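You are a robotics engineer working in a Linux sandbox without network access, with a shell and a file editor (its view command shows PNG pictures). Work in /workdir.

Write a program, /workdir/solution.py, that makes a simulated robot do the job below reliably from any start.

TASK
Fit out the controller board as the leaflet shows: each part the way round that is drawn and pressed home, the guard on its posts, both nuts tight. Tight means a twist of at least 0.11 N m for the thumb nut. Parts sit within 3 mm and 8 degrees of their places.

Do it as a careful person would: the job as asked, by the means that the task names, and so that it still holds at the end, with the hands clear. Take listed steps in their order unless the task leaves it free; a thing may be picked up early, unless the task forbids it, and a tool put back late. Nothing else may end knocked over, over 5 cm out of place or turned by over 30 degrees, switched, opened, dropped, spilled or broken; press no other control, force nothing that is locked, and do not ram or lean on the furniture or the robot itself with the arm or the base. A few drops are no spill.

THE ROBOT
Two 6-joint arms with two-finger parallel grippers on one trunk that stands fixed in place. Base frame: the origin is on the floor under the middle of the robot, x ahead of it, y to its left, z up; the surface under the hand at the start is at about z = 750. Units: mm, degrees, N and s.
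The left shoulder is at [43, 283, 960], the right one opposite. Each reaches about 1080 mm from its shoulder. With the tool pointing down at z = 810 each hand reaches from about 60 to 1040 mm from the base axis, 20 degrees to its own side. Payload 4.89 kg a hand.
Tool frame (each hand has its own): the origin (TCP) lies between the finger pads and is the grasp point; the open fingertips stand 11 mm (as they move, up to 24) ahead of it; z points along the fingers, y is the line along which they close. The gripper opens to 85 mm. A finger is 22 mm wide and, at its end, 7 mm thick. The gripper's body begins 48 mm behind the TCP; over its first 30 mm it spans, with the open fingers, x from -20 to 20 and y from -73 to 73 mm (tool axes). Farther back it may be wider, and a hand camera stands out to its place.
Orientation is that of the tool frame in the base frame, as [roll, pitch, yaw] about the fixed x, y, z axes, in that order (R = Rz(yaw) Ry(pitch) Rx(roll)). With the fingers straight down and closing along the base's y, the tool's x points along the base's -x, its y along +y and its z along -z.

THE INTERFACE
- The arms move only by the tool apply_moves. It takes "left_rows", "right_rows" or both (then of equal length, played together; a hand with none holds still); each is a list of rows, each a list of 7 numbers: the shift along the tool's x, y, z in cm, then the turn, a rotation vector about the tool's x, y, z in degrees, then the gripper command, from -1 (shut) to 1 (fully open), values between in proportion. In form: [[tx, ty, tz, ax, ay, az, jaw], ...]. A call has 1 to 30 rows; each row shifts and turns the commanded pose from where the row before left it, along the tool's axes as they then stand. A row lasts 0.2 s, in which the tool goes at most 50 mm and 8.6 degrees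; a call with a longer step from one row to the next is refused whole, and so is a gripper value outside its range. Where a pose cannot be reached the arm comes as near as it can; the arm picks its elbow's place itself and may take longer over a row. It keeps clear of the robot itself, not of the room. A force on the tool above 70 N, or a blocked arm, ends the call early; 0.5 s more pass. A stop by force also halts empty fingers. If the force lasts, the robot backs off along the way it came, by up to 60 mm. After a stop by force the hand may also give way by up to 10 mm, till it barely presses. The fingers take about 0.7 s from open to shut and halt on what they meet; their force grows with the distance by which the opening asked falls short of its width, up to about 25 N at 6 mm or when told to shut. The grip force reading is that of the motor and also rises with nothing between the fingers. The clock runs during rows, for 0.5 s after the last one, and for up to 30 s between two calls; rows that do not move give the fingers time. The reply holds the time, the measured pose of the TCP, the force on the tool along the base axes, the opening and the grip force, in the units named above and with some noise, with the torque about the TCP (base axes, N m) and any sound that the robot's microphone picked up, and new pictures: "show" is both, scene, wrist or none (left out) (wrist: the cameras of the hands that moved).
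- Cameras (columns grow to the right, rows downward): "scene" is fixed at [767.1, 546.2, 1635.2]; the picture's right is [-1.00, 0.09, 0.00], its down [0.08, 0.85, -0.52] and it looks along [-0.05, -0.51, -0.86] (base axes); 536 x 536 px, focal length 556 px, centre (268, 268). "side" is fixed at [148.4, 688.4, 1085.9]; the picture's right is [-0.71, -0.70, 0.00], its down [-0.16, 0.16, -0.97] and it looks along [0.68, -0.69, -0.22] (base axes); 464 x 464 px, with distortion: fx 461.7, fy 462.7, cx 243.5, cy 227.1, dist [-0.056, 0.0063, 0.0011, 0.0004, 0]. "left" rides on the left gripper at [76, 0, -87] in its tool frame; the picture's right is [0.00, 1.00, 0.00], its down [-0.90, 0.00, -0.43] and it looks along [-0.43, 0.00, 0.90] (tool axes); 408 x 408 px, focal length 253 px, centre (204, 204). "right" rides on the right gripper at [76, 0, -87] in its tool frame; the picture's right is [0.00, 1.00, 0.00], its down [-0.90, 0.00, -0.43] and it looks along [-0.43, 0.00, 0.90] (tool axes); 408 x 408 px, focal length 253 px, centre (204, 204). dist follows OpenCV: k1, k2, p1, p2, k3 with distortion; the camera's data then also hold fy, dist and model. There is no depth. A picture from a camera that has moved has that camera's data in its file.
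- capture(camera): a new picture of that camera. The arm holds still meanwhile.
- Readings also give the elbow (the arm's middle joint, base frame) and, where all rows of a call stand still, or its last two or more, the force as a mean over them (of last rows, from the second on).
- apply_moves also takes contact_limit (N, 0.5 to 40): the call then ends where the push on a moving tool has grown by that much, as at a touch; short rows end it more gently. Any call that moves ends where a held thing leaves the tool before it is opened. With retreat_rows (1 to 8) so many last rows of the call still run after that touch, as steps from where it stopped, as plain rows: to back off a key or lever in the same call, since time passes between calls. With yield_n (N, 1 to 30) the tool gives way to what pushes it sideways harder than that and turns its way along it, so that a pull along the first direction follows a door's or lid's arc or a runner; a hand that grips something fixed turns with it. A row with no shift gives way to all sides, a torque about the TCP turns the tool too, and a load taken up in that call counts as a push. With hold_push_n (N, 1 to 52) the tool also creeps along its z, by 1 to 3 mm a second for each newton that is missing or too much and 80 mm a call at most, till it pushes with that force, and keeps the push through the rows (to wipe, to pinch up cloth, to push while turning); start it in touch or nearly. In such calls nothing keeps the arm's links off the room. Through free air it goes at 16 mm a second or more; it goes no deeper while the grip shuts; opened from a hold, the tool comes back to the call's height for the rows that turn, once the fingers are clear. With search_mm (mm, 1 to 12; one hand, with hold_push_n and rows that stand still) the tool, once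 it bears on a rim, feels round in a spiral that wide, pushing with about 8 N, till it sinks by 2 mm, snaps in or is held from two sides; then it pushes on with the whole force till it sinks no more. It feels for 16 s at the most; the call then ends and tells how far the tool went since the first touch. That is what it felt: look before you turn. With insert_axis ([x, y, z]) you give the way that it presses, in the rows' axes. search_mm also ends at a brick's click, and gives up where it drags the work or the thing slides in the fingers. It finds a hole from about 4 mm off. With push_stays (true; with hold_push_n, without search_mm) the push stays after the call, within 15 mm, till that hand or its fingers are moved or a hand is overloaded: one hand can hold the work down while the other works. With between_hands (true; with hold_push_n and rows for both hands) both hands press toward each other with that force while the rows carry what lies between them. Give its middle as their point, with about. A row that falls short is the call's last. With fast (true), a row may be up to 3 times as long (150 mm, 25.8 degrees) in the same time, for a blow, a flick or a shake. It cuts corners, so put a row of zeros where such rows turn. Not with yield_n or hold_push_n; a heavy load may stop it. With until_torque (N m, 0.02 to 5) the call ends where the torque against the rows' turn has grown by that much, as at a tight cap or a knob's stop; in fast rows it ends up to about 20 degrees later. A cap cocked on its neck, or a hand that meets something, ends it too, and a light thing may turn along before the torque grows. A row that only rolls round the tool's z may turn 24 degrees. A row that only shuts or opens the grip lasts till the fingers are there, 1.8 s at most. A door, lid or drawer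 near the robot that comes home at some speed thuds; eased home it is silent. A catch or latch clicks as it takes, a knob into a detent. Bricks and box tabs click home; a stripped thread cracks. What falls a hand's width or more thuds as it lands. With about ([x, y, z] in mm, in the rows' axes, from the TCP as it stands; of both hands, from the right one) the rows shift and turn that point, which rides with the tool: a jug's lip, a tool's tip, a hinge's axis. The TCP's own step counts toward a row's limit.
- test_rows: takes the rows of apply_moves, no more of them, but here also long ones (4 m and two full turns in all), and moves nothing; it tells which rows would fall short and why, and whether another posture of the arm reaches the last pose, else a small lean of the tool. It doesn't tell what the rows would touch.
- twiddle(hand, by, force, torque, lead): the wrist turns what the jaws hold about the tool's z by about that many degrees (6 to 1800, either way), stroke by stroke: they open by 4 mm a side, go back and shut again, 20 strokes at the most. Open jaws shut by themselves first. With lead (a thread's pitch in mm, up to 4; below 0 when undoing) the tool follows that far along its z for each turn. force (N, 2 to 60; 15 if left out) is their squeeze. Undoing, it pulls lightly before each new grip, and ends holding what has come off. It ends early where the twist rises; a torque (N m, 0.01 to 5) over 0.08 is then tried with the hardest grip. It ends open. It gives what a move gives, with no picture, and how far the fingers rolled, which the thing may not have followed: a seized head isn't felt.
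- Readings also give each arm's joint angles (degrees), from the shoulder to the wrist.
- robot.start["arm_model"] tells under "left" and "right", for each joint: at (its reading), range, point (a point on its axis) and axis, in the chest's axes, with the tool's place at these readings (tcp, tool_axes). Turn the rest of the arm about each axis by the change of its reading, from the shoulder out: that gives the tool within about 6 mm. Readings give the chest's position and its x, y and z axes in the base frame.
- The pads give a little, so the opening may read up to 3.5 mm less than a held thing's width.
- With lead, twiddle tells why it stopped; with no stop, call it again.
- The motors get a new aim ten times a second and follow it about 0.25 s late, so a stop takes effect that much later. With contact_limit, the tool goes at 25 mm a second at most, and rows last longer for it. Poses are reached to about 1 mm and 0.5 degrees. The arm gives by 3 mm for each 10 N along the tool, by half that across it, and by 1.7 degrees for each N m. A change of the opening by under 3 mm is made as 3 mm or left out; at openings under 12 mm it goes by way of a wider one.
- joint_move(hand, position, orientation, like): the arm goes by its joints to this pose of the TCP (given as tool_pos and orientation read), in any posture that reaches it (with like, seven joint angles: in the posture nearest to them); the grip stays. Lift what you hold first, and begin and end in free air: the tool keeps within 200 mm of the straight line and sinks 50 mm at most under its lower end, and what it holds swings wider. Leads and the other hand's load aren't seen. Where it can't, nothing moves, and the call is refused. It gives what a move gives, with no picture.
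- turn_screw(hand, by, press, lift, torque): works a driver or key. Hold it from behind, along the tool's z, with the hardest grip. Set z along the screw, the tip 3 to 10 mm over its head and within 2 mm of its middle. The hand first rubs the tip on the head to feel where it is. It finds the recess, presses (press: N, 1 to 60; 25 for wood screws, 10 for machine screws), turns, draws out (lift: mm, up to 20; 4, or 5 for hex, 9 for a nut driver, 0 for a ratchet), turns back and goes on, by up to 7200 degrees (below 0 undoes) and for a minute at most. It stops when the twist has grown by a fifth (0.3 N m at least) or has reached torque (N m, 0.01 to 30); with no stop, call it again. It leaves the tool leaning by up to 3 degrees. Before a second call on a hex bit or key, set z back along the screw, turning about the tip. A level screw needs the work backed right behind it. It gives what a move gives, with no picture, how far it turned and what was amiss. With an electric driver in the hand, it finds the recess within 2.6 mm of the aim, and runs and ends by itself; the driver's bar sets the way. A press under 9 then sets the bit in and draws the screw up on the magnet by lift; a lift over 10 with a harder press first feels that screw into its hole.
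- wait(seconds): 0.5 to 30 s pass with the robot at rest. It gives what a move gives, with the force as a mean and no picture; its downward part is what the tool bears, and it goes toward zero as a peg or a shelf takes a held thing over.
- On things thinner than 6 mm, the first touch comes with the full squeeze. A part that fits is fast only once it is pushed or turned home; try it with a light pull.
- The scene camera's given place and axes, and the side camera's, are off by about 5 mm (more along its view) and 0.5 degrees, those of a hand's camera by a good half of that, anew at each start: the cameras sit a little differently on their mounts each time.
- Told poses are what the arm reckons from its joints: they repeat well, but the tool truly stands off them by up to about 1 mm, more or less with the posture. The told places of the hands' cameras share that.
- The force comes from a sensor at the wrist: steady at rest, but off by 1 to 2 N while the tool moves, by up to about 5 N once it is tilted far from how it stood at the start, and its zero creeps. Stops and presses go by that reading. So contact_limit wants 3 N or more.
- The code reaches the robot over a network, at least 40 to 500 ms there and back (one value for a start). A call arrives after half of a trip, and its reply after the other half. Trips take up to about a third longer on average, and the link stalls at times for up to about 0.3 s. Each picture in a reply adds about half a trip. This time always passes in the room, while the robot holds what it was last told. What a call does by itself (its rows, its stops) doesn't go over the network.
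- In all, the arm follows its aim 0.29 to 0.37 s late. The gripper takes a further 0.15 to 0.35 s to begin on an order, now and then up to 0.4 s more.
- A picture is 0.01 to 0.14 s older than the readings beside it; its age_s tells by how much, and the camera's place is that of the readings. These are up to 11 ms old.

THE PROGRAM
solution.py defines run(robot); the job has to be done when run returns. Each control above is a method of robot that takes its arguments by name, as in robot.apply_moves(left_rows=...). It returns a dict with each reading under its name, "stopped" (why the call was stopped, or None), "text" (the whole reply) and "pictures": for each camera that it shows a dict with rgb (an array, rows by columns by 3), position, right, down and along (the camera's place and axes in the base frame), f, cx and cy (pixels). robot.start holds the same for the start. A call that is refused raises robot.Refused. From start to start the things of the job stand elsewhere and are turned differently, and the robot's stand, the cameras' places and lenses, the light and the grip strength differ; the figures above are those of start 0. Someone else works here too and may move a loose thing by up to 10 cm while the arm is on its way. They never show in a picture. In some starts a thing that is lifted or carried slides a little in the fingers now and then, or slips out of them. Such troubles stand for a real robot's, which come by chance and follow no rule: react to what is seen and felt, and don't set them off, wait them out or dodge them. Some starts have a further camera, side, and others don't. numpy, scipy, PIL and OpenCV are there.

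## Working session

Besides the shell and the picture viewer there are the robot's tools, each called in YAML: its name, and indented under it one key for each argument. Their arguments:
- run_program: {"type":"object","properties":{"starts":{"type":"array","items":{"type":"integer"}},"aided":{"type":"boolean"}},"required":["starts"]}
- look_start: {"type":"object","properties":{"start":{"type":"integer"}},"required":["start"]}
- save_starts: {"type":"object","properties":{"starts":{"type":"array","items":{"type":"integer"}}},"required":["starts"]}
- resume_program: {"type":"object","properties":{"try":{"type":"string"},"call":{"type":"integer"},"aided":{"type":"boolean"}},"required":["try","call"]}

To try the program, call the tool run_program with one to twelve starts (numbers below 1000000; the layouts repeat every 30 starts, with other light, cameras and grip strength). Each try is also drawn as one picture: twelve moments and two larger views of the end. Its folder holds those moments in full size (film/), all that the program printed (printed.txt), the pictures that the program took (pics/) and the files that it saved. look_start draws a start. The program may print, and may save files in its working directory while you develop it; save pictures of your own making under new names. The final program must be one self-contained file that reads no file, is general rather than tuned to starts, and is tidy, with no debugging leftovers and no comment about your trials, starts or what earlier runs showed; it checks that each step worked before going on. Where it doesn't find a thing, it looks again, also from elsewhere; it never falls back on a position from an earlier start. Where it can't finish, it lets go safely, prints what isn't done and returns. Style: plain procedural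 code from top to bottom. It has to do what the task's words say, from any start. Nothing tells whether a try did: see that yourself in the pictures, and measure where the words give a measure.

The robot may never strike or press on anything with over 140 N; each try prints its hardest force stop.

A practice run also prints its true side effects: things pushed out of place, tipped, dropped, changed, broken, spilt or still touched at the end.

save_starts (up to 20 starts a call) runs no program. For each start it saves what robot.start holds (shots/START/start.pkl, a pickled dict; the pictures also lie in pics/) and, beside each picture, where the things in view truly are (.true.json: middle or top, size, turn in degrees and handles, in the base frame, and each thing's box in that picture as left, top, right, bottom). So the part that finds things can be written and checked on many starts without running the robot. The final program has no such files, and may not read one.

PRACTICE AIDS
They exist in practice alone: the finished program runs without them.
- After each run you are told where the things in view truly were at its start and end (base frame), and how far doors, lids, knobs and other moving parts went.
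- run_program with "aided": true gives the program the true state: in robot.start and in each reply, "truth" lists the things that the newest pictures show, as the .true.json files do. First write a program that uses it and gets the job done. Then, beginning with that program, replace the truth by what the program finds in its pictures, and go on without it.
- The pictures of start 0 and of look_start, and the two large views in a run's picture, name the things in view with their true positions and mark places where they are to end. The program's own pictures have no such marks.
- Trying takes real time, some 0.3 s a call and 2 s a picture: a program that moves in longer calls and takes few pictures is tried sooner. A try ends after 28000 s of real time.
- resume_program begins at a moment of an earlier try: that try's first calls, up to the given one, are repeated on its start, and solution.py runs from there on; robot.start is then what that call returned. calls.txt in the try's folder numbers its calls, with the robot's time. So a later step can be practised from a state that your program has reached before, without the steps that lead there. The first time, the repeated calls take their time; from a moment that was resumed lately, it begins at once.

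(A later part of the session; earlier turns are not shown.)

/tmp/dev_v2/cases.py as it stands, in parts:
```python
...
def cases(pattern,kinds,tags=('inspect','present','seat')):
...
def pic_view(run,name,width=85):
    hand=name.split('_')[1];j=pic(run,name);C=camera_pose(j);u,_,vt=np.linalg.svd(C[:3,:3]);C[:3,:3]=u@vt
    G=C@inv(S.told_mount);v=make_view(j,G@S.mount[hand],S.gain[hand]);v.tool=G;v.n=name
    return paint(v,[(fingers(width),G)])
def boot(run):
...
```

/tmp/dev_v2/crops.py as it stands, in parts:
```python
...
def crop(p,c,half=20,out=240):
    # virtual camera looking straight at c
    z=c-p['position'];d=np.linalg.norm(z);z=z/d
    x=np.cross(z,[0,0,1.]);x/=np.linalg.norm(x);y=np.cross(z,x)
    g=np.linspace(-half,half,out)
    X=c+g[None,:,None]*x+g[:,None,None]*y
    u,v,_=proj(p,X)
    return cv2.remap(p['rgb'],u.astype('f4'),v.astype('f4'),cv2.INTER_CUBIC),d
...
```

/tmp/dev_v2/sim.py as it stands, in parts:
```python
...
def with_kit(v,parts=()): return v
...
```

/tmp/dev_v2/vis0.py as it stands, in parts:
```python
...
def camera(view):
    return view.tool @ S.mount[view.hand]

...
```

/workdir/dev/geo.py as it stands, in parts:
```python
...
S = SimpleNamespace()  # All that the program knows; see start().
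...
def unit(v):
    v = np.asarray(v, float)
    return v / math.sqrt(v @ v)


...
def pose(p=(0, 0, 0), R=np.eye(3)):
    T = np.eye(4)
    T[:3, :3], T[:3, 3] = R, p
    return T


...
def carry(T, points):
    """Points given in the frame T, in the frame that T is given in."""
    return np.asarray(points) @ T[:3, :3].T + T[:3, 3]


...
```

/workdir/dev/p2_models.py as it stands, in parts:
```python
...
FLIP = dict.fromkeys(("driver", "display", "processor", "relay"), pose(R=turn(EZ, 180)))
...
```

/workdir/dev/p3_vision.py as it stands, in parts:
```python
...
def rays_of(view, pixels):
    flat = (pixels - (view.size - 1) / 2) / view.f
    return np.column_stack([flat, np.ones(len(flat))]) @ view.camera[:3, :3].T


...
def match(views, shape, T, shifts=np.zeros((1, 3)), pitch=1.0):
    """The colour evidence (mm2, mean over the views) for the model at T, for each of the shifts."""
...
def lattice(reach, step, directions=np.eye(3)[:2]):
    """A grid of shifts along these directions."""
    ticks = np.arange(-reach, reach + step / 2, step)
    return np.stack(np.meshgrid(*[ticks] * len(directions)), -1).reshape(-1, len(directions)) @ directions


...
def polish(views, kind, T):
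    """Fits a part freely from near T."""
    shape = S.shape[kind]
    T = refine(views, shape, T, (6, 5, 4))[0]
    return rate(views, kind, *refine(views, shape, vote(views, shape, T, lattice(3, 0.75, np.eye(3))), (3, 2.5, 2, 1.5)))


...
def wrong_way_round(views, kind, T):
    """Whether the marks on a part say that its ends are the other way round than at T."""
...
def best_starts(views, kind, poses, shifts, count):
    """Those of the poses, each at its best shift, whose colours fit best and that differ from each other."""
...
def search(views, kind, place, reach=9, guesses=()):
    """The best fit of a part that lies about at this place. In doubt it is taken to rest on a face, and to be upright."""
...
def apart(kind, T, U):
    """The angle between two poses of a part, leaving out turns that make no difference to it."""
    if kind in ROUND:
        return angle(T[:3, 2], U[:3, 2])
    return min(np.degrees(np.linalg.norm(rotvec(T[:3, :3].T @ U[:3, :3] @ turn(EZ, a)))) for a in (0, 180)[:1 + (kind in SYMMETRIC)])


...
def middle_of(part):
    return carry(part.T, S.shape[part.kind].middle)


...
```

```bash
cd /workdir; export OMP_NUM_THREADS=1; cat /tmp/k3.py; echo ------; cat /tmp/k5.py; echo -----; cat dev/cases.py; echo ----; cat dev/r_test.py dev/r_full.py dev/hooks.py dev/build.sh dev/lib.py; ls runs 2>/dev/null | tail -40; ls
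```

```text
exec(open('dev/cases.py').read())
run='020_start128';names=boot(run);names=['']*4+names
out=[];ims=[]
off=[i for i,n in enumerate(names) if n=='620_right'][0]-147
for idx in ((147,148,149),(159,160,161),(176,177,178),(186,187,188)):
    views=[pic_view(run,names[i+off]) for i in idx]
    follow_kit(views,S.K[:3,3],S.kit)
    views=[with_kit(v) for v in views]
    fit=max([search(views,'knob',p) for p in likely_places(views,'knob',2)],key=lambda f:f.score)
    print(idx,middle_of(fit),fit.T[:3,2],fit.score,fit.share)
    T=fit.T
    for v in views:
        ims.append(crop(v,middle_of(fit),20,200,1,[(S.shape['knob'],T)]))
        for end,(z,s) in enumerate(((0.5,-1),(15.5,1))):
            c=carry(T,[0,0,z]);cos=s*T[:3,2]@unit(v.camera[:3,3]-c)
            if cos>.15:
                pts=carry(T,lattice(9,.5)+z*EZ);cells=cell_of(v,project(v,pts))
                rgb=v.rgb.reshape(-1,3)[cells].reshape(37,37,3);vis=(v.depth[cells]>depth_of(v,pts)-1.5).reshape(37,37)
                out.append((run,'i%d'%idx[0],end,cos,rgb,vis,0))
pickle.dump(out,open('/tmp/knob128.pkl','wb'))
cv2.imwrite('/tmp/a.png',np.vstack([np.hstack(ims[:6]),np.hstack(ims[6:])])[...,::-1])
------
exec(open('dev/cases.py').read())
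run='020_start131';names=boot(run)
ims=[];kind='driver';shape=S.shape[kind]
views=[with_kit(pic_view(run,n)) for n in ('132_left','133_left','134_left')]
fit=search(views,kind,np.array([578,209,762.]));print(fit.score,fit.T[:3,:3])
for U in (fit.T,fit.T@HALF_TURN):
    g=polish(views,kind,U);print(g.score,g.share,g.colour,middle_of(g),match(views,shape,U,lattice(1,1,np.eye(3)),.5).max()/700)
    ims+=[crop(v,middle_of(g),20,200,.8,[(shape,g.T)]) for v in views]
views=[with_kit(pic_view(run,n)) for n in ('144_right','145_right','146_right')]
A=np.zeros((3,3));b=np.zeros(3)
for v,uv in zip(views,((110,106),(303,106),(207,218))):
    d=unit(rays_of(v,np.array([uv],float))[0]);P=np.eye(3)-np.outer(d,d);A+=P;b+=P@v.camera[:3,3]
c=np.linalg.solve(A,b);print(c)
Rs=Rotation.random(500,random_state=1).as_matrix()
st=best_starts(views,kind,[pose(c-R@shape.middle,R) for R in Rs],lattice(4,2,np.eye(3)),6)
fit=max((polish(views,kind,T) for T in st),key=lambda f:f.score)
for U in (fit.T,fit.T@HALF_TURN):
    g=polish(views,kind,U);print(g.score,g.share,g.colour,middle_of(g),[match(views,shape,U,lattice(r,1,np.eye(3)),.5).max()/700 for r in (1,3)])
    ims+=[crop(v,middle_of(g),20,200,.8,[(shape,g.T)]) for v in views]
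cv2.imwrite('/tmp/a.png',np.vstack([np.hstack(ims[:6]),np.hstack(ims[6:])])[...,::-1])
-----
exec(open('dev/lib.py').read())
def remember(*a): pass
def fits(run):
    out=[]
    with open(f'runs/{run}/fits.pkl','rb') as f:
        while True:
            try: out.append(pickle.load(f))
            except EOFError: return out
def cases(pattern,kinds,tags=('inspect','present','seat')):
    for run in sorted(glob.glob('runs/'+pattern)):
        run=run[5:]
        try: load_state(run);F=fits(run)
        except Exception as e: continue
        R={r['n']:r for r in records(run)}
        for f in F:
            tag=f['tag'].split()[0]
            if f['kind'] not in kinds or tag not in tags: continue
            rs=[R[n] for n in f['ns']]
            if tag=='seat' and rs[0]['widths'][rs[0]['hand']]>43: continue
            if tag=='inspect' and f['score']<.45: continue
            S.K=rs[0]['K'];S.held=dict.fromkeys(HANDS)
            S.parts=[SimpleNamespace(kind=k,T=T) for k,T in f['parts'] if not(k==f['kind'] and np.linalg.norm(carry(T,S.shape[k].middle)-carry(f['T'],S.shape[k].middle))<14)]
            yield run,tag,f,[with_kit(view_of(r),S.parts) for r in rs]
def pic(run,name):
    j=json.load(open(f'runs/{run}/pics/{name}.json'));j['rgb']=cv2.imread(f'runs/{run}/pics/{name}.png')[...,::-1].copy();return j
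def pic_view(run,name,width=85):
    hand=name.split('_')[1];j=pic(run,name);C=camera_pose(j);u,_,vt=np.linalg.svd(C[:3,:3]);C[:3,:3]=u@vt
    G=C@inv(S.told_mount);v=make_view(j,G@S.mount[hand],S.gain[hand]);v.tool=G;v.n=name
    return paint(v,[(fingers(width),G)])
def boot(run):
    z=unit([-.43,0,.9]);S.told_mount=pickle.load(open('runs/018_start75/state.pkl','rb'))['told_mount']
    S.mount,S.gain=dict.fromkeys(HANDS,S.told_mount),dict.fromkeys(HANDS,1);S.parts=[];S.held=dict.fromkeys(HANDS)
    j=pic(run,'000_scene');S.K=find_kit(make_view(j,camera_pose(j)))
    names=sorted((os.path.basename(f)[:-4] for f in glob.glob(f'runs/{run}/pics/*.png')),key=lambda n:int(n.split('_')[0]))
    names=[n for n in names if not n.startswith('000')]
    for hand,ns in (('right',names[:6]),('left',names[6:12])):
        views=[pic_view(run,n) for n in ns];S.K,sh=calibrate(hand,views,S.K);S.gain[hand]=white_balance([with_kit(v) for v in views])
    print(S.K[:3,3],sh)
    return names
----
def run(robot):
    try:
        start(Logged(robot))
        vars(S).update(pickle.load(open('/workdir/runs/018_start75/at172.pkl','rb')))
        part=[p for p in S.parts if p.kind=='display'][0]
        h=press_home('left',part)
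        note(sits(h,part), truth_near(middle_of(part)))
    except Exception: note(traceback.format_exc()); print(traceback.format_exc()[-300:])
def run(robot):
    try:
        start(Logged(robot))
        pickle.dump(robot.start.get('truth'), open('truth.pkl', 'wb'))
        S.tag = 'cal'
        get_bearings()
        failed = []
        for kind in ORDER:
            note('=====', kind, 'call', S.robot.n)
            save_state('at%d' % S.robot.n)
            try:
                fit_next(kind)
            except Setback:
                note('FAILED', kind); failed.append(kind)
                recover(0)
            except Exception:
                note(traceback.format_exc()); failed.append(kind + '!')
                recover(0)
        recover(0)
        save_state('end')
        print(review())
        print('failed', failed)
    except KeyboardInterrupt: note('CAPPED'); print('CAPPED'); save_state('end')
    except Exception: note(traceback.format_exc()); print(traceback.format_exc()[-300:])
import os, traceback, time, pickle
_LOG = open('log.txt', 'a'); _N = [0]
np.set_printoptions(precision=2, suppress=True, linewidth=200)
def note(*a):
    print('%7.1f' % S.last.get('time', 0), *a, file=_LOG, flush=True)
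_snap = snap
def snap(hand):
    v = _snap(hand); _N[0] += 1; v.n = _N[0]
    ok, png = cv2.imencode('.png', v.rgb)
    with open('views.pkl', 'ab') as f:
        pickle.dump(dict(n=v.n, png=png, f=v.f, hand=hand, tools={h: tool(h) for h in HANDS}, widths={h: opening(h) for h in HANDS}, mount=S.mount[hand], gain=S.gain[hand], K=getattr(S, 'K', None), time=S.last['time'], tag=getattr(S, 'tag', '')), f)
    return v
def save_state(name='state'):
    pickle.dump({k: getattr(S, k) for k in ('K', 'mount', 'told_mount', 'parts', 'held', 'jaw', 'gain', 'leaflet_pose')}, open(name + '.pkl', 'wb'))
def remember(views, fit):
    with open('fits.pkl', 'ab') as f:
        pickle.dump(dict(ns=[v.n for v in views], kind=fit.kind, T=fit.T, score=fit.score, share=fit.share, tag=getattr(S, 'tag', ''), time=S.last['time'], parts=[(p.kind, p.T) for p in lying()]), f)
def sounds():
    return ' | '.join(l for l in S.last['text'].split('\n') if any(w in l.lower() for w in ('sound', 'click', 'thud', 'heard')))
def truth_near(p):
    T = S.last.get('truth') or []
    T = T.get('things', []) if isinstance(T, dict) else T
    T = [t for t in T if 'centre' in t]
    if not T: return None
    t = min(T, key=lambda t: np.linalg.norm(np.array(t['centre']) - p))
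    return t['name'], t['centre'], t.get('yaw'), t.get('tilt')
CAP = 3200
def test_error(kind): return np.zeros(3)
class Logged:
    def __init__(self, robot):
        self.robot, self.start, self.Refused, self.n, self.f = robot, robot.start, robot.Refused, 0, open('moves.txt', 'a')
    def __getattr__(self, name):
        def call(**k):
            if S.last.get('time', 0) - self.start.get('time', 0) > CAP: raise KeyboardInterrupt
            c0 = time.process_time() - getattr(self, 'c', 0) if 'c' in vars(self) else 0
            try: r = getattr(self.robot, name)(**k)
            except self.Refused as e:
                print('REFUSED', name, e, file=self.f, flush=True); raise
            self.n += 1; self.c = time.process_time()
            h = k.get('hand') or k.get('camera') or ('left' if 'left_rows' in k else 'right')
            rows = k.get(h + '_rows', [])
            extra = [l for l in r['text'].split('\n') if not l.startswith(('left', 'right', 'chest', 'time'))]
            print(self.n, r.get('time'), 'cpu %.1f' % c0, name[:7], h, len(rows), {a: b for a, b in k.items() if 'rows' not in a and a != 'hand'} or '', r.get(h + '_tool_pos'), r.get(h + '_orientation'), r.get(h + '_wrist_force'), r.get(h + '_width'), ' | '.join(extra)[:400], file=self.f, flush=True)
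            if any('heard' in l for l in extra) or (r.get('stopped') and 'contact_limit' not in k): note('      >>', name, ' | '.join(extra)[:300])
            return r
        return call
cd /workdir/dev; for f in geo swatch p2_models p3_vision p4_motion p5_find p6_plan p7_job "$@"; do [ -f $f.py ] && { cat $f.py; echo; echo; }; done > ../solution.py
import os,sys,json,glob,time,pickle
for _f in ('geo','swatch','p2_models','p3_vision','p4_motion','p5_find','p6_plan','p7_job'):
    if os.path.exists(f'dev/{_f}.py'): exec(compile(open(f'dev/{_f}.py').read(),f'dev/{_f}.py','exec'))
sys.path.insert(0,'dev')
from mont import *
np.set_printoptions(precision=2,suppress=True,linewidth=200)
prepare()
NAME={'driver module':'driver','display module':'display','processor module':'processor','terminal plug':'plug','speed knob':'knob','thumb nut':'nut','driver guard':'guard','relay':'relay','red fuse':'red fuse','blue fuse':'blue fuse'}
def note(*a): pass
def records(run):
    out=[]
    with open(f'runs/{run}/views.pkl','rb') as f:
        while True:
            try: out.append(pickle.load(f))
            except EOFError: return out
def view_of(r,mount=None,gain=None):
    v=make_view(dict(rgb=cv2.imdecode(r['png'],-1),f=r['f']),r['tools'][r['hand']]@(r['mount'] if mount is None else mount),r.get('gain',1) if gain is None else gain);v.tool=r['tools'][r['hand']];v.n=r['n']
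    return paint(v,[(fingers(r['widths'][h]),r['tools'][h]) for h in HANDS])
def load_state(run,name='state'):
    d=pickle.load(open(f'runs/{run}/{name}.pkl','rb'));vars(S).update(d)
    if 'leaflet_pose' not in d: S.leaflet_pose=find_leaflet([view_of(r) for r in [r for r in records(run) if r['tag']=='survey'][:10]])
def crop(v,c,half=24,out=240,gam=.75,fits=()):
    d=depth_of(v,np.array(c,float));uv=project(v,np.array(c,float));r=half*v.f/d
    A=np.array([[2*r/out,0,uv[0]-r],[0,2*r/out,uv[1]-r]])
    im=cv2.warpAffine(v.rgb,A,(out,out),flags=cv2.INTER_CUBIC|cv2.WARP_INVERSE_MAP)
    im=(255*(im/255.)**gam).astype('u1')
    for shape,T in fits:
        e=outline(v,shape,T)
        for u,w in (project(v,carry(T,e.points))-A[:,2])/A[0,0]: cv2.circle(im,(int(round(u)),int(round(w))),1,(255,0,255),-1)
    return im
016_start83
016_start84
016_start85
017_start60
017_start62
017_start63
017_start65
017_start67
017_start68
017_start69
017_start70
017_start71
017_start72
017_start73
017_start74
018_start75
018_start76
018_start86
018_start87
018_start88
018_start89
018_start91
018_start92
018_start93
018_start94
018_start95
018_start97
019_start75
020_start120
020_start121
020_start122
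020_start123
020_start124
020_start125
020_start126
020_start127
020_start128
020_start129
020_start130
020_start131
dev
log.txt
pics
runs
shots
solution.py
start0
```

```bash
cd /workdir; cat dev/p6_plan.py; cat dev/sim.py
```

```text
# ---------- Planning grips


def least_gap(boxes, poses, obstacles):
    """For each pose of the boxes, how near they come to the obstacles (up to 8 mm)."""
    if not len(poses) or not len(obstacles):
        return np.full(len(poses), 8.0)
    return np.concatenate([np.minimum(gaps(spread(boxes, chunk).reshape(-1, 15), obstacles, 8).reshape(len(chunk), -1).min(1), 8)
                           for chunk in np.array_split(poses, len(poses) // 200 + 1)])


def jaws_gap(ways, frame, obstacles, extra):
    """The same for the hand at each of these grips on a part, with its fingers anywhere between shut on it and so much wider."""
    out, widths = np.zeros(len(ways)), np.array([way.width for way in ways])
    for width in np.unique(widths):
        poses = frame @ np.array([way.grip for way in ways if way.width == width])
        out[widths == width] = least_gap(blocks(hand_spans(width + extra, width)), poses, obstacles)
    return out


@functools.cache
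def grips(kind):
    """All ways to hold a part: the tool's pose in the part's frame, the width between the fingers and a cost."""
    ways = []
    for axis, spans, cost in PINCHES[kind]:
        spans, y = np.reshape(spans, (3, 2)), np.eye(3)[axis]
        centre, width = spans.mean(1), np.ptp(spans[axis])
        face = np.stack(np.meshgrid(*[[0] if a == axis else np.linspace(*spans[a], 13) - centre[a] for a in range(3)]), -1).reshape(-1, 3)
        for z in [turn(y, a) @ np.eye(3)[axis - 1] for a in range(0, 360, 15)]:
            x = np.cross(y, z)
            for depth in [d for d in (3.5, 4, 4.5, 5.2, 6, 7, 8.5, 10, 12, 15, 19) if d < np.ptp(face @ z) + 6]:
                end = (face @ z).min() + depth
                for offset in (0,) if kind in ROUND and abs(z[2]) > 0.9 else np.arange(-20, 21, 2):
                    side, ahead = 11 - np.abs(face @ x - offset), end - face @ z
                    inside = np.minimum(np.minimum(side, ahead), 0.7 * (side + ahead - 3))
                    if inside.max() > 3.4:
                        lever = np.sqrt(face[inside > 0].var(0).sum())
                        total = cost + 20 / (min(inside.max(), 8) - 1) + 10 / (lever + 0.5) + 0.1 * abs(offset)
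                        ways += [SimpleNamespace(grip=pose(centre + offset * x + (end - tip(width)) * z, axes(z, s * x)), width=width, rough=False, cost=total)
                                 for s in (1, -1)]
    free = jaws_gap([changed(way, width=way.width + 0.8) for way in ways], np.eye(4), blocks(S.shape[kind].spans), 0) > 0.2
    return [way for way, ok in zip(ways, free) if ok]


def pinches(part):
    """Ways to pinch a part from above at any angle. It may turn as the fingers shut, so they serve only to move it."""
    shape, ways = S.shape[part.kind], []
    for R in [turn(EZ, yaw) @ turn(EY, lean) @ DOWN for yaw in range(0, 360, 10) for lean in (0, 20, -20, 35, -35)]:
        x, y, z = ((carry(part.T, np.vstack([shape.points, shape.hull])) - middle_of(part)) @ R).T
        for end in z.min() + np.array([4, 4.6, 6, 8, 11]):
            for offset in (0, 5, -5, 9, -9):
                inside = np.minimum(11 - np.abs(x - offset), end - z)
                met = inside > -0.5
                sides = [met & (s * y > (s * y[met]).max(initial=0) - 0.8) & (inside > 2.4) for s in (1, -1)]
                if sides[0].any() and sides[1].any():
                    width, spots = np.ptp(y[met]), [x[side] for side in sides]
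                    skew = np.abs(spots[0][:, None] - spots[1]).min() / width
                    if skew < 0.6:
                        G = pose(middle_of(part) + R @ [offset, y[met].min() + width / 2, end - tip(width)], R)
                        hold = min(inside[side].max() for side in sides)
                        ways.append(SimpleNamespace(grip=inv(part.T) @ G, width=np.ceil(width), rough=True,
                                                    cost=6 + 10 * skew + 20 / min(hold, 8) + abs(offset) / 4))
    return ways


def cheapest(ways, count=None):
    return sorted([way for way in ways if way.cost < np.inf], key=lambda way: way.cost)[:count]


def slant(T):
    """How far a tool leans from pointing straight down."""
    return math.degrees(math.acos(max(-1, min(-T[2, 2], 1))))


def nearby(boxes, place, radius=150):
    """Those of the boxes that come near a place."""
    return boxes[gaps(blocks([np.repeat(place, 2) + [-1, 1] * 3]), boxes, 0)[0] < radius]


def strain(hand, T, away=30, elbow=16):
    """A cost for how awkward a pose is for the arm, also so far back along the tool; infinite beyond its reach."""
    if not (reachable(hand, T, elbow) and reachable(hand, backed(T, away), elbow - 4)):
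        return np.inf
    q = joints(hand, T)
    return max(0, 35 - q[2]) / 12 + abs(q[5]) / 150 + max(0, abs(q[5]) - 150) / 8 + max(0, abs(q[4] - 90) - 55) / 8


def picks(part, grips, gap, obstacles):
    """Those of the grips with which a hand can take a part from where it lies, with so much room round the fingers. The best first."""
    out, obstacles = [], nearby(obstacles, middle_of(part))
    for spun in range(0, 90, 15) if part.kind in ROUND else (0,):
        spun = pose(R=turn(EZ, spun))
        T = part.T @ spun
        ways = [way for way in grips if slant(T @ way.grip) < 50]
        for extra, cost in ((10, 0), (6.5, 1), (3.5, 3)):
            left = jaws_gap(ways, T, obstacles, extra)
            out += [changed(way, spun=spun, extra=extra, cost=way.cost + cost + slant(T @ way.grip) / 20 + 1.5 / (free - gap + 0.8))
                    for way, free in zip(ways, left) if free > gap]
            ways = [way for way, free in zip(ways, left) if free <= gap]
    return cheapest(changed(way, hand=hand, cost=way.cost + strain(hand, part.T @ way.spun @ way.grip))
                    for way in cheapest(out, 900) for hand in HANDS)


def any_pick(part, obstacles):
    """The best way to take a part only to lay it down elsewhere. None if the fingers have no room."""
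    ways, tilt = grips(part.kind), angle(part.T[:3, 2], EZ)
    if part.kind in ROUND and tilt > 60:
        ways = [way for way in ways if slant(way.grip) < tilt - 35]
    elif part.kind not in ROUND + ("guard",):
        ways = ways + pinches(part)
    for gap in (0.6, -0.2):
        for way in picks(part, ways, gap, obstacles):
            return way
    return None


def standing_out(boxes, height):
    """Those of the boxes that reach above a height."""
    return boxes[boxes[:, 2] + np.abs(boxes[:, 12:] * boxes[:, 3:6]).sum(1) > height]


def shoves(part):
    """Ways to push a part towards free room with the shut fingertips: the tool's first pose and the direction. The best first."""
    place, hull, ways = middle_of(part), carry(part.T, S.shape[part.kind].hull), []
    obstacles = nearby(room(part), place)
    walls = np.vstack([standing_out(obstacles, hull[:, 2].min() + 2), blocks([(-300, -155, -700, 700, -4, 30)], S.K)])
    face = np.array([(x, y, tip(0)) for x in (-11, 11) for y in (-7, 7)])
    for heading in range(0, 360, 15):
        ahead = turn(EZ, heading) @ EX
        aside, starts = cross(ahead, EZ), []
        leans = [np.eye(3), turn(aside, 25), turn(aside, -25), turn(ahead, 16), turn(ahead, -16)]
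        free = least_gap(boxes_of(part), np.array([pose(far * ahead + EZ) for far in (0, 3, 7, 12, 18)]), walls)
        for R in [lean @ turn(EZ, heading + yaw) @ DOWN for lean in leans for yaw in range(0, 360, 90)]:
            for height in (place[2] - 1, hull[:, 2].max() - 2.5):
                back = ((hull - place) @ ahead).min() - (face @ R.T @ ahead).max() - 2
                starts += [pose([*(place + back * ahead + off * aside)[:2], height - (face @ R[2]).min()], R)
                           for off in (0, 7, -7)]
        fingers = blocks(hand_spans(1, 0))
        room_left = np.min([least_gap(fingers, np.array(starts), boxes_of(part)) + 0.5]
                           + [least_gap(fingers, pose(far * ahead) @ np.array(starts), obstacles) for far in (0, 6, 12)], 0)
        cost = 3 * max(0, free[0] - free.min()) - free[-1]
        ways += [SimpleNamespace(hand=hand, T=T, ahead=ahead, cost=cost + 2 / gap + 0.3 * (i % 3 > 0) + slant(T) / 20 + strain(hand, T))
                 for i, (T, gap) in enumerate(zip(starts, room_left)) if gap > 0.5 for hand in HANDS]
    return cheapest(ways)


def unfitted():
    """The kinds of the parts that are still to be fitted, in the leaflet's order."""
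    kinds = list(ORDER)
    for part in S.parts:
        if part.fitted:
            kinds.remove(part.kind)
    return kinds


def next_place(kind):
    return PLACES[kind][sum(part.fitted and part.kind == kind for part in S.parts)]


def seats(part, ways, spare=0):
    """Those of the grips with which a hand can set a part into its next place, each with the part's pose on the kit."""
    kind, place, out = part.kind, next_place(part.kind), []
    obstacles = nearby(room(part), carry(S.K, place))
    ways = [changed(way, aside=np.linalg.norm(carry(way.grip, 20 * EZ)[:2])) for way in ways
            if slant(way.grip) < (1 if kind == "nut" else 31) + 3 * spare]
    ways = [way for way in ways if way.aside < 13 + spare]
    for spun in range(0, 360, 30) if kind in ROUND else (0, 180) if kind in SYMMETRIC else (0,):
        local = pose(place, turn(EZ, spun))
        T = S.K @ local
        full, part_way = [jaws_gap(ways, shifted(T, rise * EZ), obstacles, 8) > 0.9 - 0.3 * spare for rise in (0, 1.5 + spare / 2)]
        out += [changed(way, hand=hand, local=local, cost=way.cost + 3 * (not whole) + slant(way.grip) / 5 + way.aside / 2.5
                        + strain(hand, T @ way.grip, 15, (10 if kind == "nut" else 18) - spare))
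                for way, whole, ok in zip(ways, full, part_way) if ok for hand in HANDS]
    return cheapest(out)


def presses(part, hand):
    """Ways for a hand to set its shut fingertips on a part's top: the tool's pose in the part's frame. The best first."""
    top, ways = carry(part.T, CROWN[part.kind]), []
    obstacles = nearby(room(part), top)
    for yaw in range(0, 360, 30):
        for lean in (0, 5, 10, 20, 28):
            R = turn(lean_axis(hand, top), lean) @ turn(EZ, yaw) @ DOWN
            T = pose(top - tip(0) * R[:, 2] + 9 * abs(R[2, 0]) * EZ + 7 * abs(R[2, 1]) * EZ, R)
            if least_gap(blocks(hand_spans(2, 0)), T[None], obstacles)[0] > 2:
                cost = lean + strain(hand, T, 15, 10) + np.linalg.norm(rotvec(R.T @ tool(hand)[:3, :3]))
                ways.append(SimpleNamespace(hand=hand, grip=inv(part.T) @ T, cost=cost))
    return cheapest(ways)


def meeting(kind, giver, A, B, width):
    """The part's pose for both hands to be at it (at A and B in its frame), low over the kit and at ease. None if there is none."""
    across, down = A[:3, 2] - B[:3, 2], A[:3, 2] + B[:3, 2]
    opposed = np.linalg.norm(down) < 0.9
    frame = axes(across, down if np.linalg.norm(down) > 0.1 else A[:3, 0])
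    boxes = np.vstack([blocks(hand_spans(width + 12, width), A), blocks(hand_spans(85, 5), B), blocks(hand_spans(85, 5), backed(B, 30))])
    tries = [(abs(yaw) / 40 + abs(roll) / (90 if opposed else 20) + height / 25 + abs(S.K[1, 3] + y) / 200, yaw, roll, height, y)
             for yaw in range(-60, 61, 15) for roll in (range(-180, 180, 30) if opposed else (0, -20, 20))
             for height in (55, 80, 120) for y in (-160, 160)]
    best, obstacles = (np.inf, None), room()
    for cost, yaw, roll, height, y in sorted(tries):
        if cost < best[0]:
            R = turn(EZ, yaw) @ turn(EY, roll) @ axes(-SIDE[giver] * EY, -EZ) @ frame.T
            T = pose(carry(S.K, [-35, y, height]) - R @ S.shape[kind].middle, R)
            cost += 2 * strain(giver, T @ A, 45, 25) + 2 * strain(OTHER[giver], T @ B, 45, 25)
            if cost < best[0] and least_gap(boxes, T[None], obstacles)[0] > 7.9:
                best = cost, T
    return best[1]


def sample(ways, count):
    """So many different ones of these grips: the best, and ever fewer of the others."""
    ways = cheapest({(way.hand, way.grip.tobytes()): way for way in cheapest(ways)[::-1]}.values())
    spare = max(0, len(ways) - count)
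    return [ways[i + int(spare * (i / count) ** 3)] for i in range(min(count, len(ways)))]


def pair_costs(gives, takes, gap):
    """What each grip to give costs together with each grip to take; infinite where the hands have no room beside each other."""
    costs = np.full((len(gives), len(takes)), np.inf)
    for j, take in enumerate(takes):
        fit = [i for i, give in enumerate(gives) if give.hand != take.hand and -0.55 < give.grip[:3, 2] @ take.grip[:3, 2] < 0.4]
        room_left = jaws_gap([gives[i] for i in fit], np.eye(4), blocks(hand_spans(take.width + 9, take.width), take.grip), 8)
        costs[fit, j] = [gives[i].cost + take.cost + 3 / free if free > gap else np.inf for i, free in zip(fit, room_left)]
    return costs


def takeover(part, gives, gap, changes):
    """The best pair of grips to give and to take a part, for it to be seated after at most so many changes of hands. None if there is none."""
    gives = sample(gives, 700)
    takes = sample(seats(part, grips(part.kind)), 260 if len(gives) > 1 else 1500)
    for change in range(changes):
        if change:
            sideways = sample([changed(way, hand=hand) for way in grips(part.kind) if abs(way.grip[2, 2]) < 0.55 for hand in HANDS], 1400)
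            onward = pair_costs(sideways, sample(takes, 200), 1.5).min(1, initial=np.inf)
            takes = sample([changed(way, cost=cost) for way, cost in zip(sideways, onward)], 260 if len(gives) > 1 else 1500)
        costs = pair_costs(gives, takes, gap)
        for i, j in zip(*np.unravel_index(costs.argsort(None)[[*range(min(costs.size, 8)), *range(8, min(costs.size, 200), 16)]], costs.shape)):
            if costs[i, j] < np.inf and meeting(part.kind, gives[i].hand, gives[i].grip, takes[j].grip, gives[i].width) is not None:
                return gives[i], takes[j]
    return None


def whole_way(part, changes):
    """The best pick from which a part gets into its place, with one hand or by changing hands. None if there is none."""
    ways = picks(part, grips(part.kind), 0.7, room(part))
    costs = {(way.hand, way.grip.tobytes()): way.cost for way in seats(part, grips(part.kind))[::-1]}
    for way in cheapest([changed(way, cost=way.cost + costs.get((way.hand, way.grip.tobytes()), np.inf)) for way in ways], 1):
        return way
    pair = takeover(part, ways, 1.2, changes) if ways and costs else None
    return pair and pair[0]


def free_spots(part):
    """Places to lay a part down with room round them, the best first. The guard rests on its rack or across two holders."""
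    if part.kind == "guard":
        loose = np.vstack([boxes_of(other) for other in lying(part) if not other.fitted] + [blocks(S.board.spans[:1], S.K)])
        free = gaps(blocks([box(x, y, 166, 30, 0, 20) for x, y, _ in GUARD_RESTS], S.K), loose, 80).min(1)
        return [carry(S.K, GUARD_RESTS[i]) for i in np.argsort(-free) if free[i] > 1]
    spots = carry(S.K, np.mgrid[-100:41:10, -300:301:10, 0:1].reshape(3, -1).T)
    obstacles = standing_out(room(part), S.K[2, 3] + 1)
    posts = spread(blocks([(-0.1, 0.1, -0.1, 0.1, 2, 38)]), np.array([pose(spot) for spot in spots]))[:, 0]
    free = np.minimum(gaps(posts, obstacles, 50).min(1) - S.shape[part.kind].radius, 22)
    order = np.argsort(np.abs(spots[:, 1]) / 40 + spots[:, 0] / 30 - free)
    return [spots[i] for i in order if free[i] > 0]


def rests(hand, choice):
    """Ways to lay the held part down with room for the fingers: its pose and the tool's. The choice varies its turn. The best first."""
    part = S.held[hand]
    shape, obstacles, ways = S.shape[part.kind], room(), []
    hanging = pose(R=DOWN) @ part.in_hand
    flat, tilt = levelled(part.kind, hanging)[:3, :3], angle(hanging[:3, 2], EZ)
    if part.kind in ROUND and 55 < tilt < 145:
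        flat = turn(cross(hanging[:3, 2], EZ), tilt - 90) @ hanging[:3, :3]
    yaws = 90 - np.degrees(np.arctan2(flat[1, 0], flat[0, 0])) + np.array([0, 180]) if part.kind == "guard" else range(0, 360, 30)
    for rank, spot in enumerate(free_spots(part)[:60]):
        for yaw in yaws:
            R = S.K[:3, :3] @ turn(EZ, yaw) @ flat
            T = pose([*(spot - R @ shape.middle)[:2], spot[2] - (shape.hull @ R[2]).min()], R)
            G = T @ inv(part.in_hand)
            cost = rank * (4 if part.kind == "guard" else 0.1) + strain(hand, G, 45) + abs((yaw - 120 * choice + 180) % 360 - 180) / 60
            ways.append(SimpleNamespace(T=T, G=G, cost=cost))
    ways, fingers = cheapest(ways), blocks(hand_spans(part.width + 8, part.width))
    for rise in (3, 6, 10, 15) if ways else ():
        free = least_gap(fingers, np.array([shifted(way.G, rise * EZ) for way in ways]), obstacles)
        if free.max() > 1.5:
            return [way for way, gap in zip(ways, free) if gap > 1.5]
    return []
"""Kinematic stand-in: perfect vision and contacts, to test plans and routes."""
exec(open('dev/lib.py').read())
import traceback, copy
VERB=int(os.environ.get('V','0'))
LOG=[]
def note(*a):
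    LOG.append(' '.join(map(str,a)))
    if VERB>1 or VERB and a[0] in('SETBACK','STAGING','NUDGE','=====','plan','take','put down','DETOUR'): print('%6.0f'%S.last['time'],*a,flush=True)
def remember(*a): pass
def save_state(*a): pass
def truth_near(p): return ''
def test_error(kind): return np.zeros(3)
class Fake:
    class Refused(Exception): pass
    def __init__(s):
        s.T={h:pose([S.K[0,3]-190,SIDE[h]*400+S.K[1,3]/2,950],DOWN) for h in HANDS};s.w=dict.fromkeys(HANDS,85.);s.t=0;s.stop=dict.fromkeys(HANDS,0.)
    def reply(s):
        r=dict(time=s.t,stopped=None,text='',pictures={})
        for h in HANDS:
            r.update({h+'_tool_pos':s.T[h][:3,3].copy(),h+'_orientation':Rotation.from_matrix(s.T[h][:3,:3]).as_euler('xyz',degrees=True),h+'_width':s.w[h],h+'_wrist_force':np.zeros(3),h+'_gripper_force':30})
        return r
    def apply_moves(s,**k):
        for h in HANDS:
            for row in k.get(h+'_rows',[]):
                assert np.linalg.norm(row[:3])<=5.001 and -1<=row[6]<=1,row
                assert np.linalg.norm(row[3:6])<=8.61 or (np.linalg.norm(row[3:5])<1e-3 and abs(row[5])<=24),row
                s.T[h]=s.T[h]@pose(np.array(row[:3])*10,spin(np.radians(row[3:6])));s.t+=.2
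                s.w[h]=max((row[6]+1)*42.5,s.stop[h])
                if s.w[h]>s.stop[h]+2: s.stop[h]=0
                if not reachable(h,s.T[h],0,180): note('SETBACK','UNREACHABLE ROW',h,s.T[h][:3,3],joints(h,s.T[h]),getattr(S,'tag',''))
        s.t+=.9
        return s.reply()
    def joint_move(s,hand,position,orientation,like=None):
        s.T[hand]=pose(position,Rotation.from_euler('xyz',orientation,degrees=True).as_matrix());s.t+=4;note('SETBACK','JOINTMOVE');return s.reply()
    def twiddle(s,**k):
        s.t+=170;return {**s.reply(),'stopped':'torque'}
def snap(hand): return SimpleNamespace(tool=tool(hand),camera=tool(hand)@S.mount[hand])
def with_kit(v,parts=()): return v
def follow_kit(*a): return True
def wrong_way_round(*a): return False
_fl=find_leaflet
def find_leaflet(views): return _fl(views) if hasattr(views[0],'rgb') else None
def _fit(kind,T): return SimpleNamespace(kind=kind,T=T,score=1.,share=.4,off=0.)
def polish(views,kind,T): return _fit(kind,T)
def search(views,kind,place,reach=9,guesses=()): return _fit(kind,guesses[0])
def glance(view,part,T,*a): return _fit(part.kind,T)
def detect(views,wanted): return [p for p in ALL if not p.fitted]
_grasp=grasp
def grasp(hand,part,T,way,extra,deeper=0):
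    S.robot.stop[hand]=0;slide(hand,backed(T@way.grip,22),5);S.robot.w[hand]=way.width+extra
    _m=globals()['move']
    def m(h,path=(),jaw=None,**k):
        if jaw is not None and jaw<way.width: S.robot.stop[h]=way.width
        return _m(h,path,jaw,**k)
    globals()['move']=m
    try: _grasp(hand,part,T,way,extra)
    finally: globals()['move']=_m
def bear(hand,force,floor):
    slide(hand,shifted(tool(hand),(floor+3-tool(hand)[2,3])*EZ),3);S.snaps=int(np.random.rand()<.5 or force>25)
def play(run,state='state',K=None,kinds=ORDER):
    global ALL
    load_state(run,state);LOG.clear();np.random.seed(0)
    if K is not None:
        K=pose([*K,754])
        for p in S.parts: p.T=K@inv(S.K)@p.T
        S.K=K
    ALL=list(S.parts);S.lost=False;S.snaps=0;S.held=dict.fromkeys(HANDS);S.jaw=dict.fromkeys(HANDS,85.)
    S.robot=Fake();S.last=S.robot.reply();failed=[];t0=time.process_time()
    todo=list(ORDER)
    for p in S.parts:
        if p.fitted: todo.remove(p.kind)
    for kind in todo:
        if kind not in kinds or not any(p.kind==kind and not p.fitted for p in ALL): continue
        note('=====',kind)
        try:
            fit_next(kind)
        except Setback:
            failed.append(kind);S.held=dict.fromkeys(HANDS);S.robot.__init__();S.last=S.robot.reply()
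        except Exception as e:
            failed.append(kind+'!'+str(e)[:50]);VERB and traceback.print_exc();S.held=dict.fromkeys(HANDS);S.robot.__init__();S.last=S.robot.reply()
    tr={}
    for l in LOG:
        if l.startswith(('SETBACK','STAGING','NUDGE')):
            k=' '.join(l.split()[:3]) if not l.startswith('SETBACK') else l[8:70];tr[k]=tr.get(k,0)+1
    print(run,S.K[:2,3].round(),'parts',len(ALL),'t %.0f cpu %.0f'%(S.last['time'],time.process_time()-t0),'FAILED' if failed else 'ok',failed or '',tr or '',flush=True)
if __name__=='__main__':
    kinds=os.environ.get('KINDS','').split(',') if os.environ.get('KINDS') else ORDER
    for a in sys.argv[1:]:
        a=a.replace('runs/','').split(':')
        play(a[0],a[1] if len(a)>1 and a[1] else 'state',eval(a[2]) if len(a)>2 else None,kinds)
```

```bash
cd /workdir; export OMP_NUM_THREADS=1; cat > /tmp/reg1.py <<'E'
exec(open('dev/cases.py').read())
import collections
pat=sys.argv[1]
st=collections.defaultdict(list)
for run,tag,f,views in cases(pat,('knob','nut','driver','display','processor','relay')):
    kind=f['kind']
    if tag=='inspect':
        if kind not in ('knob','nut'):
            w=wrong_way_round(views,kind,f['T']);st[tag,kind].append(w)
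            if w: print(run,tag,kind,'WRONG',f['time'])
            continue
        fit=search(views,kind,carry(f['T'],S.shape[kind].middle),guesses=[f['T']])
        a=apart(kind,fit.T,f['T']);d=np.linalg.norm(middle_of(fit)-carry(f['T'],S.shape[kind].middle))
        st[tag,kind].append(a>10 or d>.7);st['dscore',kind].append(fit.score-f['score'])
        if a>10 or d>.7: print(run,tag,kind,round(f['time']),a,d,fit.score,f['score'])
    elif tag=='present':
        w=wrong_way_round(views,kind,f['T']);st[tag,kind].append(w)
        if w: print(run,tag,kind,'WRONG',f['time'],f['score'])
    else:
        w=wrong_way_round(views,kind,f['T']);st[tag,kind].append(w)
        if w: print(run,tag,kind,'WRONG',f['time'],f['score'])
for k,v in sorted(st.items()): print(k,len(v),round(float(np.mean(v)),3),round(float(np.min(v)),3))
E
(timeout 560 python /tmp/reg1.py '017*' > /tmp/reg1a.txt 2>&1 &) ; timeout 560 python /tmp/reg1.py '018*' > /tmp/reg1b.txt 2>&1; sleep 5; cat /tmp/reg1a.txt /tmp/reg1b.txt
```

```text
('dscore', 'knob') 12 0.01 -0.012
('dscore', 'nut') 28 0.007 -0.007
('inspect', 'display') 12 0.0 0.0
('inspect', 'driver') 38 0.0 0.0
('inspect', 'knob') 12 0.0 0.0
('inspect', 'nut') 28 0.0 0.0
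('inspect', 'processor') 12 0.0 0.0
('inspect', 'relay') 24 0.0 0.0
('present', 'driver') 37 0.0 0.0
('present', 'nut') 1 0.0 0.0
('present', 'processor') 4 0.0 0.0
('present', 'relay') 24 0.0 0.0
('seat', 'display') 12 0.0 0.0
('seat', 'driver') 39 0.0 0.0
('seat', 'knob') 12 0.0 0.0
('seat', 'nut') 25 0.0 0.0
('seat', 'processor') 11 0.0 0.0
('seat', 'relay') 24 0.0 0.0
018_start94 inspect knob 1565 5.886223587848354 0.8736267124379111 0.7183036273587166 0.6579955624662686
('dscore', 'knob') 12 0.009 -0.007
('dscore', 'nut') 30 -0.0 -0.049
('inspect', 'display') 12 0.0 0.0
('inspect', 'driver') 39 0.0 0.0
('inspect', 'knob') 12 0.083 0.0
('inspect', 'nut') 30 0.0 0.0
('inspect', 'processor') 13 0.0 0.0
('inspect', 'relay') 25 0.0 0.0
('present', 'driver') 37 0.0 0.0
('present', 'knob') 1 0.0 0.0
('present', 'nut') 3 0.0 0.0
('present', 'processor') 3 0.0 0.0
('present', 'relay') 26 0.0 0.0
('seat', 'display') 12 0.0 0.0
('seat', 'driver') 37 0.0 0.0
('seat', 'knob') 13 0.0 0.0
('seat', 'nut') 25 0.0 0.0
('seat', 'processor') 12 0.0 0.0
('seat', 'relay') 26 0.0 0.0
```

```bash
cd /workdir; export OMP_NUM_THREADS=1; timeout 250 python /tmp/k3.py; cp /tmp/a.png /tmp/a_k3.png; cat > /tmp/k6.py <<'E'
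exec(open('dev/cases.py').read())
run='020_start131';names=boot(run)
ims=[];kind='driver';shape=S.shape[kind]
views=[with_kit(pic_view(run,n)) for n in ('132_left','133_left','134_left')]
fit=search(views,kind,np.array([578,209,762.]));print(fit.score,middle_of(fit),'\n',fit.T[:3,:3], wrong_way_round(views,kind,fit.T))
for U in (fit.T,fit.T@FLIP[kind]):
    print([match(views,shape,U,lattice(r,1,np.eye(3)),.5).max()/700 for r in (1,3)])
ims+=[crop(v,middle_of(fit),20,200,.8,[(shape,fit.T)]) for v in views]
views=[with_kit(pic_view(run,n)) for n in ('144_right','145_right','146_right')]
A=np.zeros((3,3));b=np.zeros(3)
for v,uv in zip(views,((110,106),(303,106),(207,218))):
    d=unit(rays_of(v,np.array([uv],float))[0]);P=np.eye(3)-np.outer(d,d);A+=P;b+=P@v.camera[:3,3]
c=np.linalg.solve(A,b);print(c)
Rs=Rotation.random(500,random_state=1).as_matrix()
st=best_starts(views,kind,[pose(c-R@shape.middle,R) for R in Rs],lattice(4,2,np.eye(3)),6)
fit=max((polish(views,kind,T) for T in st),key=lambda f:f.score)
for U in (fit.T,fit.T@FLIP[kind]):
    g=polish(views,kind,U);print(g.score,g.share,g.colour,middle_of(g),wrong_way_round(views,kind,g.T),[match(views,shape,U,lattice(r,1,np.eye(3)),.5).max()/700 for r in (1,3)])
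    ims+=[crop(v,middle_of(g),20,200,.8,[(shape,g.T)]) for v in views]
cv2.imwrite('/tmp/a.png',np.hstack(ims)[...,::-1])
E
timeout 250 python /tmp/k6.py
```

```text
[870.24  -0.11 755.76] [0.34 0.45 0.34 0.38 0.35 0.33]
(147, 148, 149) [746.3  -85.86 761.44] [-0.77 -0.03  0.64] 0.6589818173549056 0.2204197931962497
(159, 160, 161) [772.86  99.44 763.42] [-0. -0. -1.] 0.9250919370286357 0.2676443808015242
(176, 177, 178) [830.92 179.76 768.72] [ 0.85 -0.19 -0.5 ] 0.9648982448537671 0.2824304912244525
(186, 187, 188) [833.53 -89.81 795.2 ] [-0. -0. -1.] 0.7624535669024857 0.212328472899623
[720.23  49.06 754.09] [0.35 0.43 0.33 0.36 0.34 0.3 ]
0.5828779091277255 [577.98 208.31 761.72] 
 [[ 0.93 -0.36  0.  ]
 [-0.36 -0.93  0.  ]
 [ 0.   -0.   -1.  ]] False
[np.float64(0.7177278499384576), np.float64(0.7177278499384576)]
[np.float64(0.7141488196433898), np.float64(0.7141488196433898)]
[ 685.35 -107.09  834.24]
0.5920553786193105 0.20113758801485085 0.5970941131623274 [ 685.38 -108.71  833.32] False [np.float64(0.5988570014193427), np.float64(0.5988570014193427)]
0.33649689974635844 0.12358250258903658 0.2664925411502577 [ 685.36 -108.74  833.42] True [np.float64(0.33000014489103147), np.float64(0.3757238953455428)]
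```

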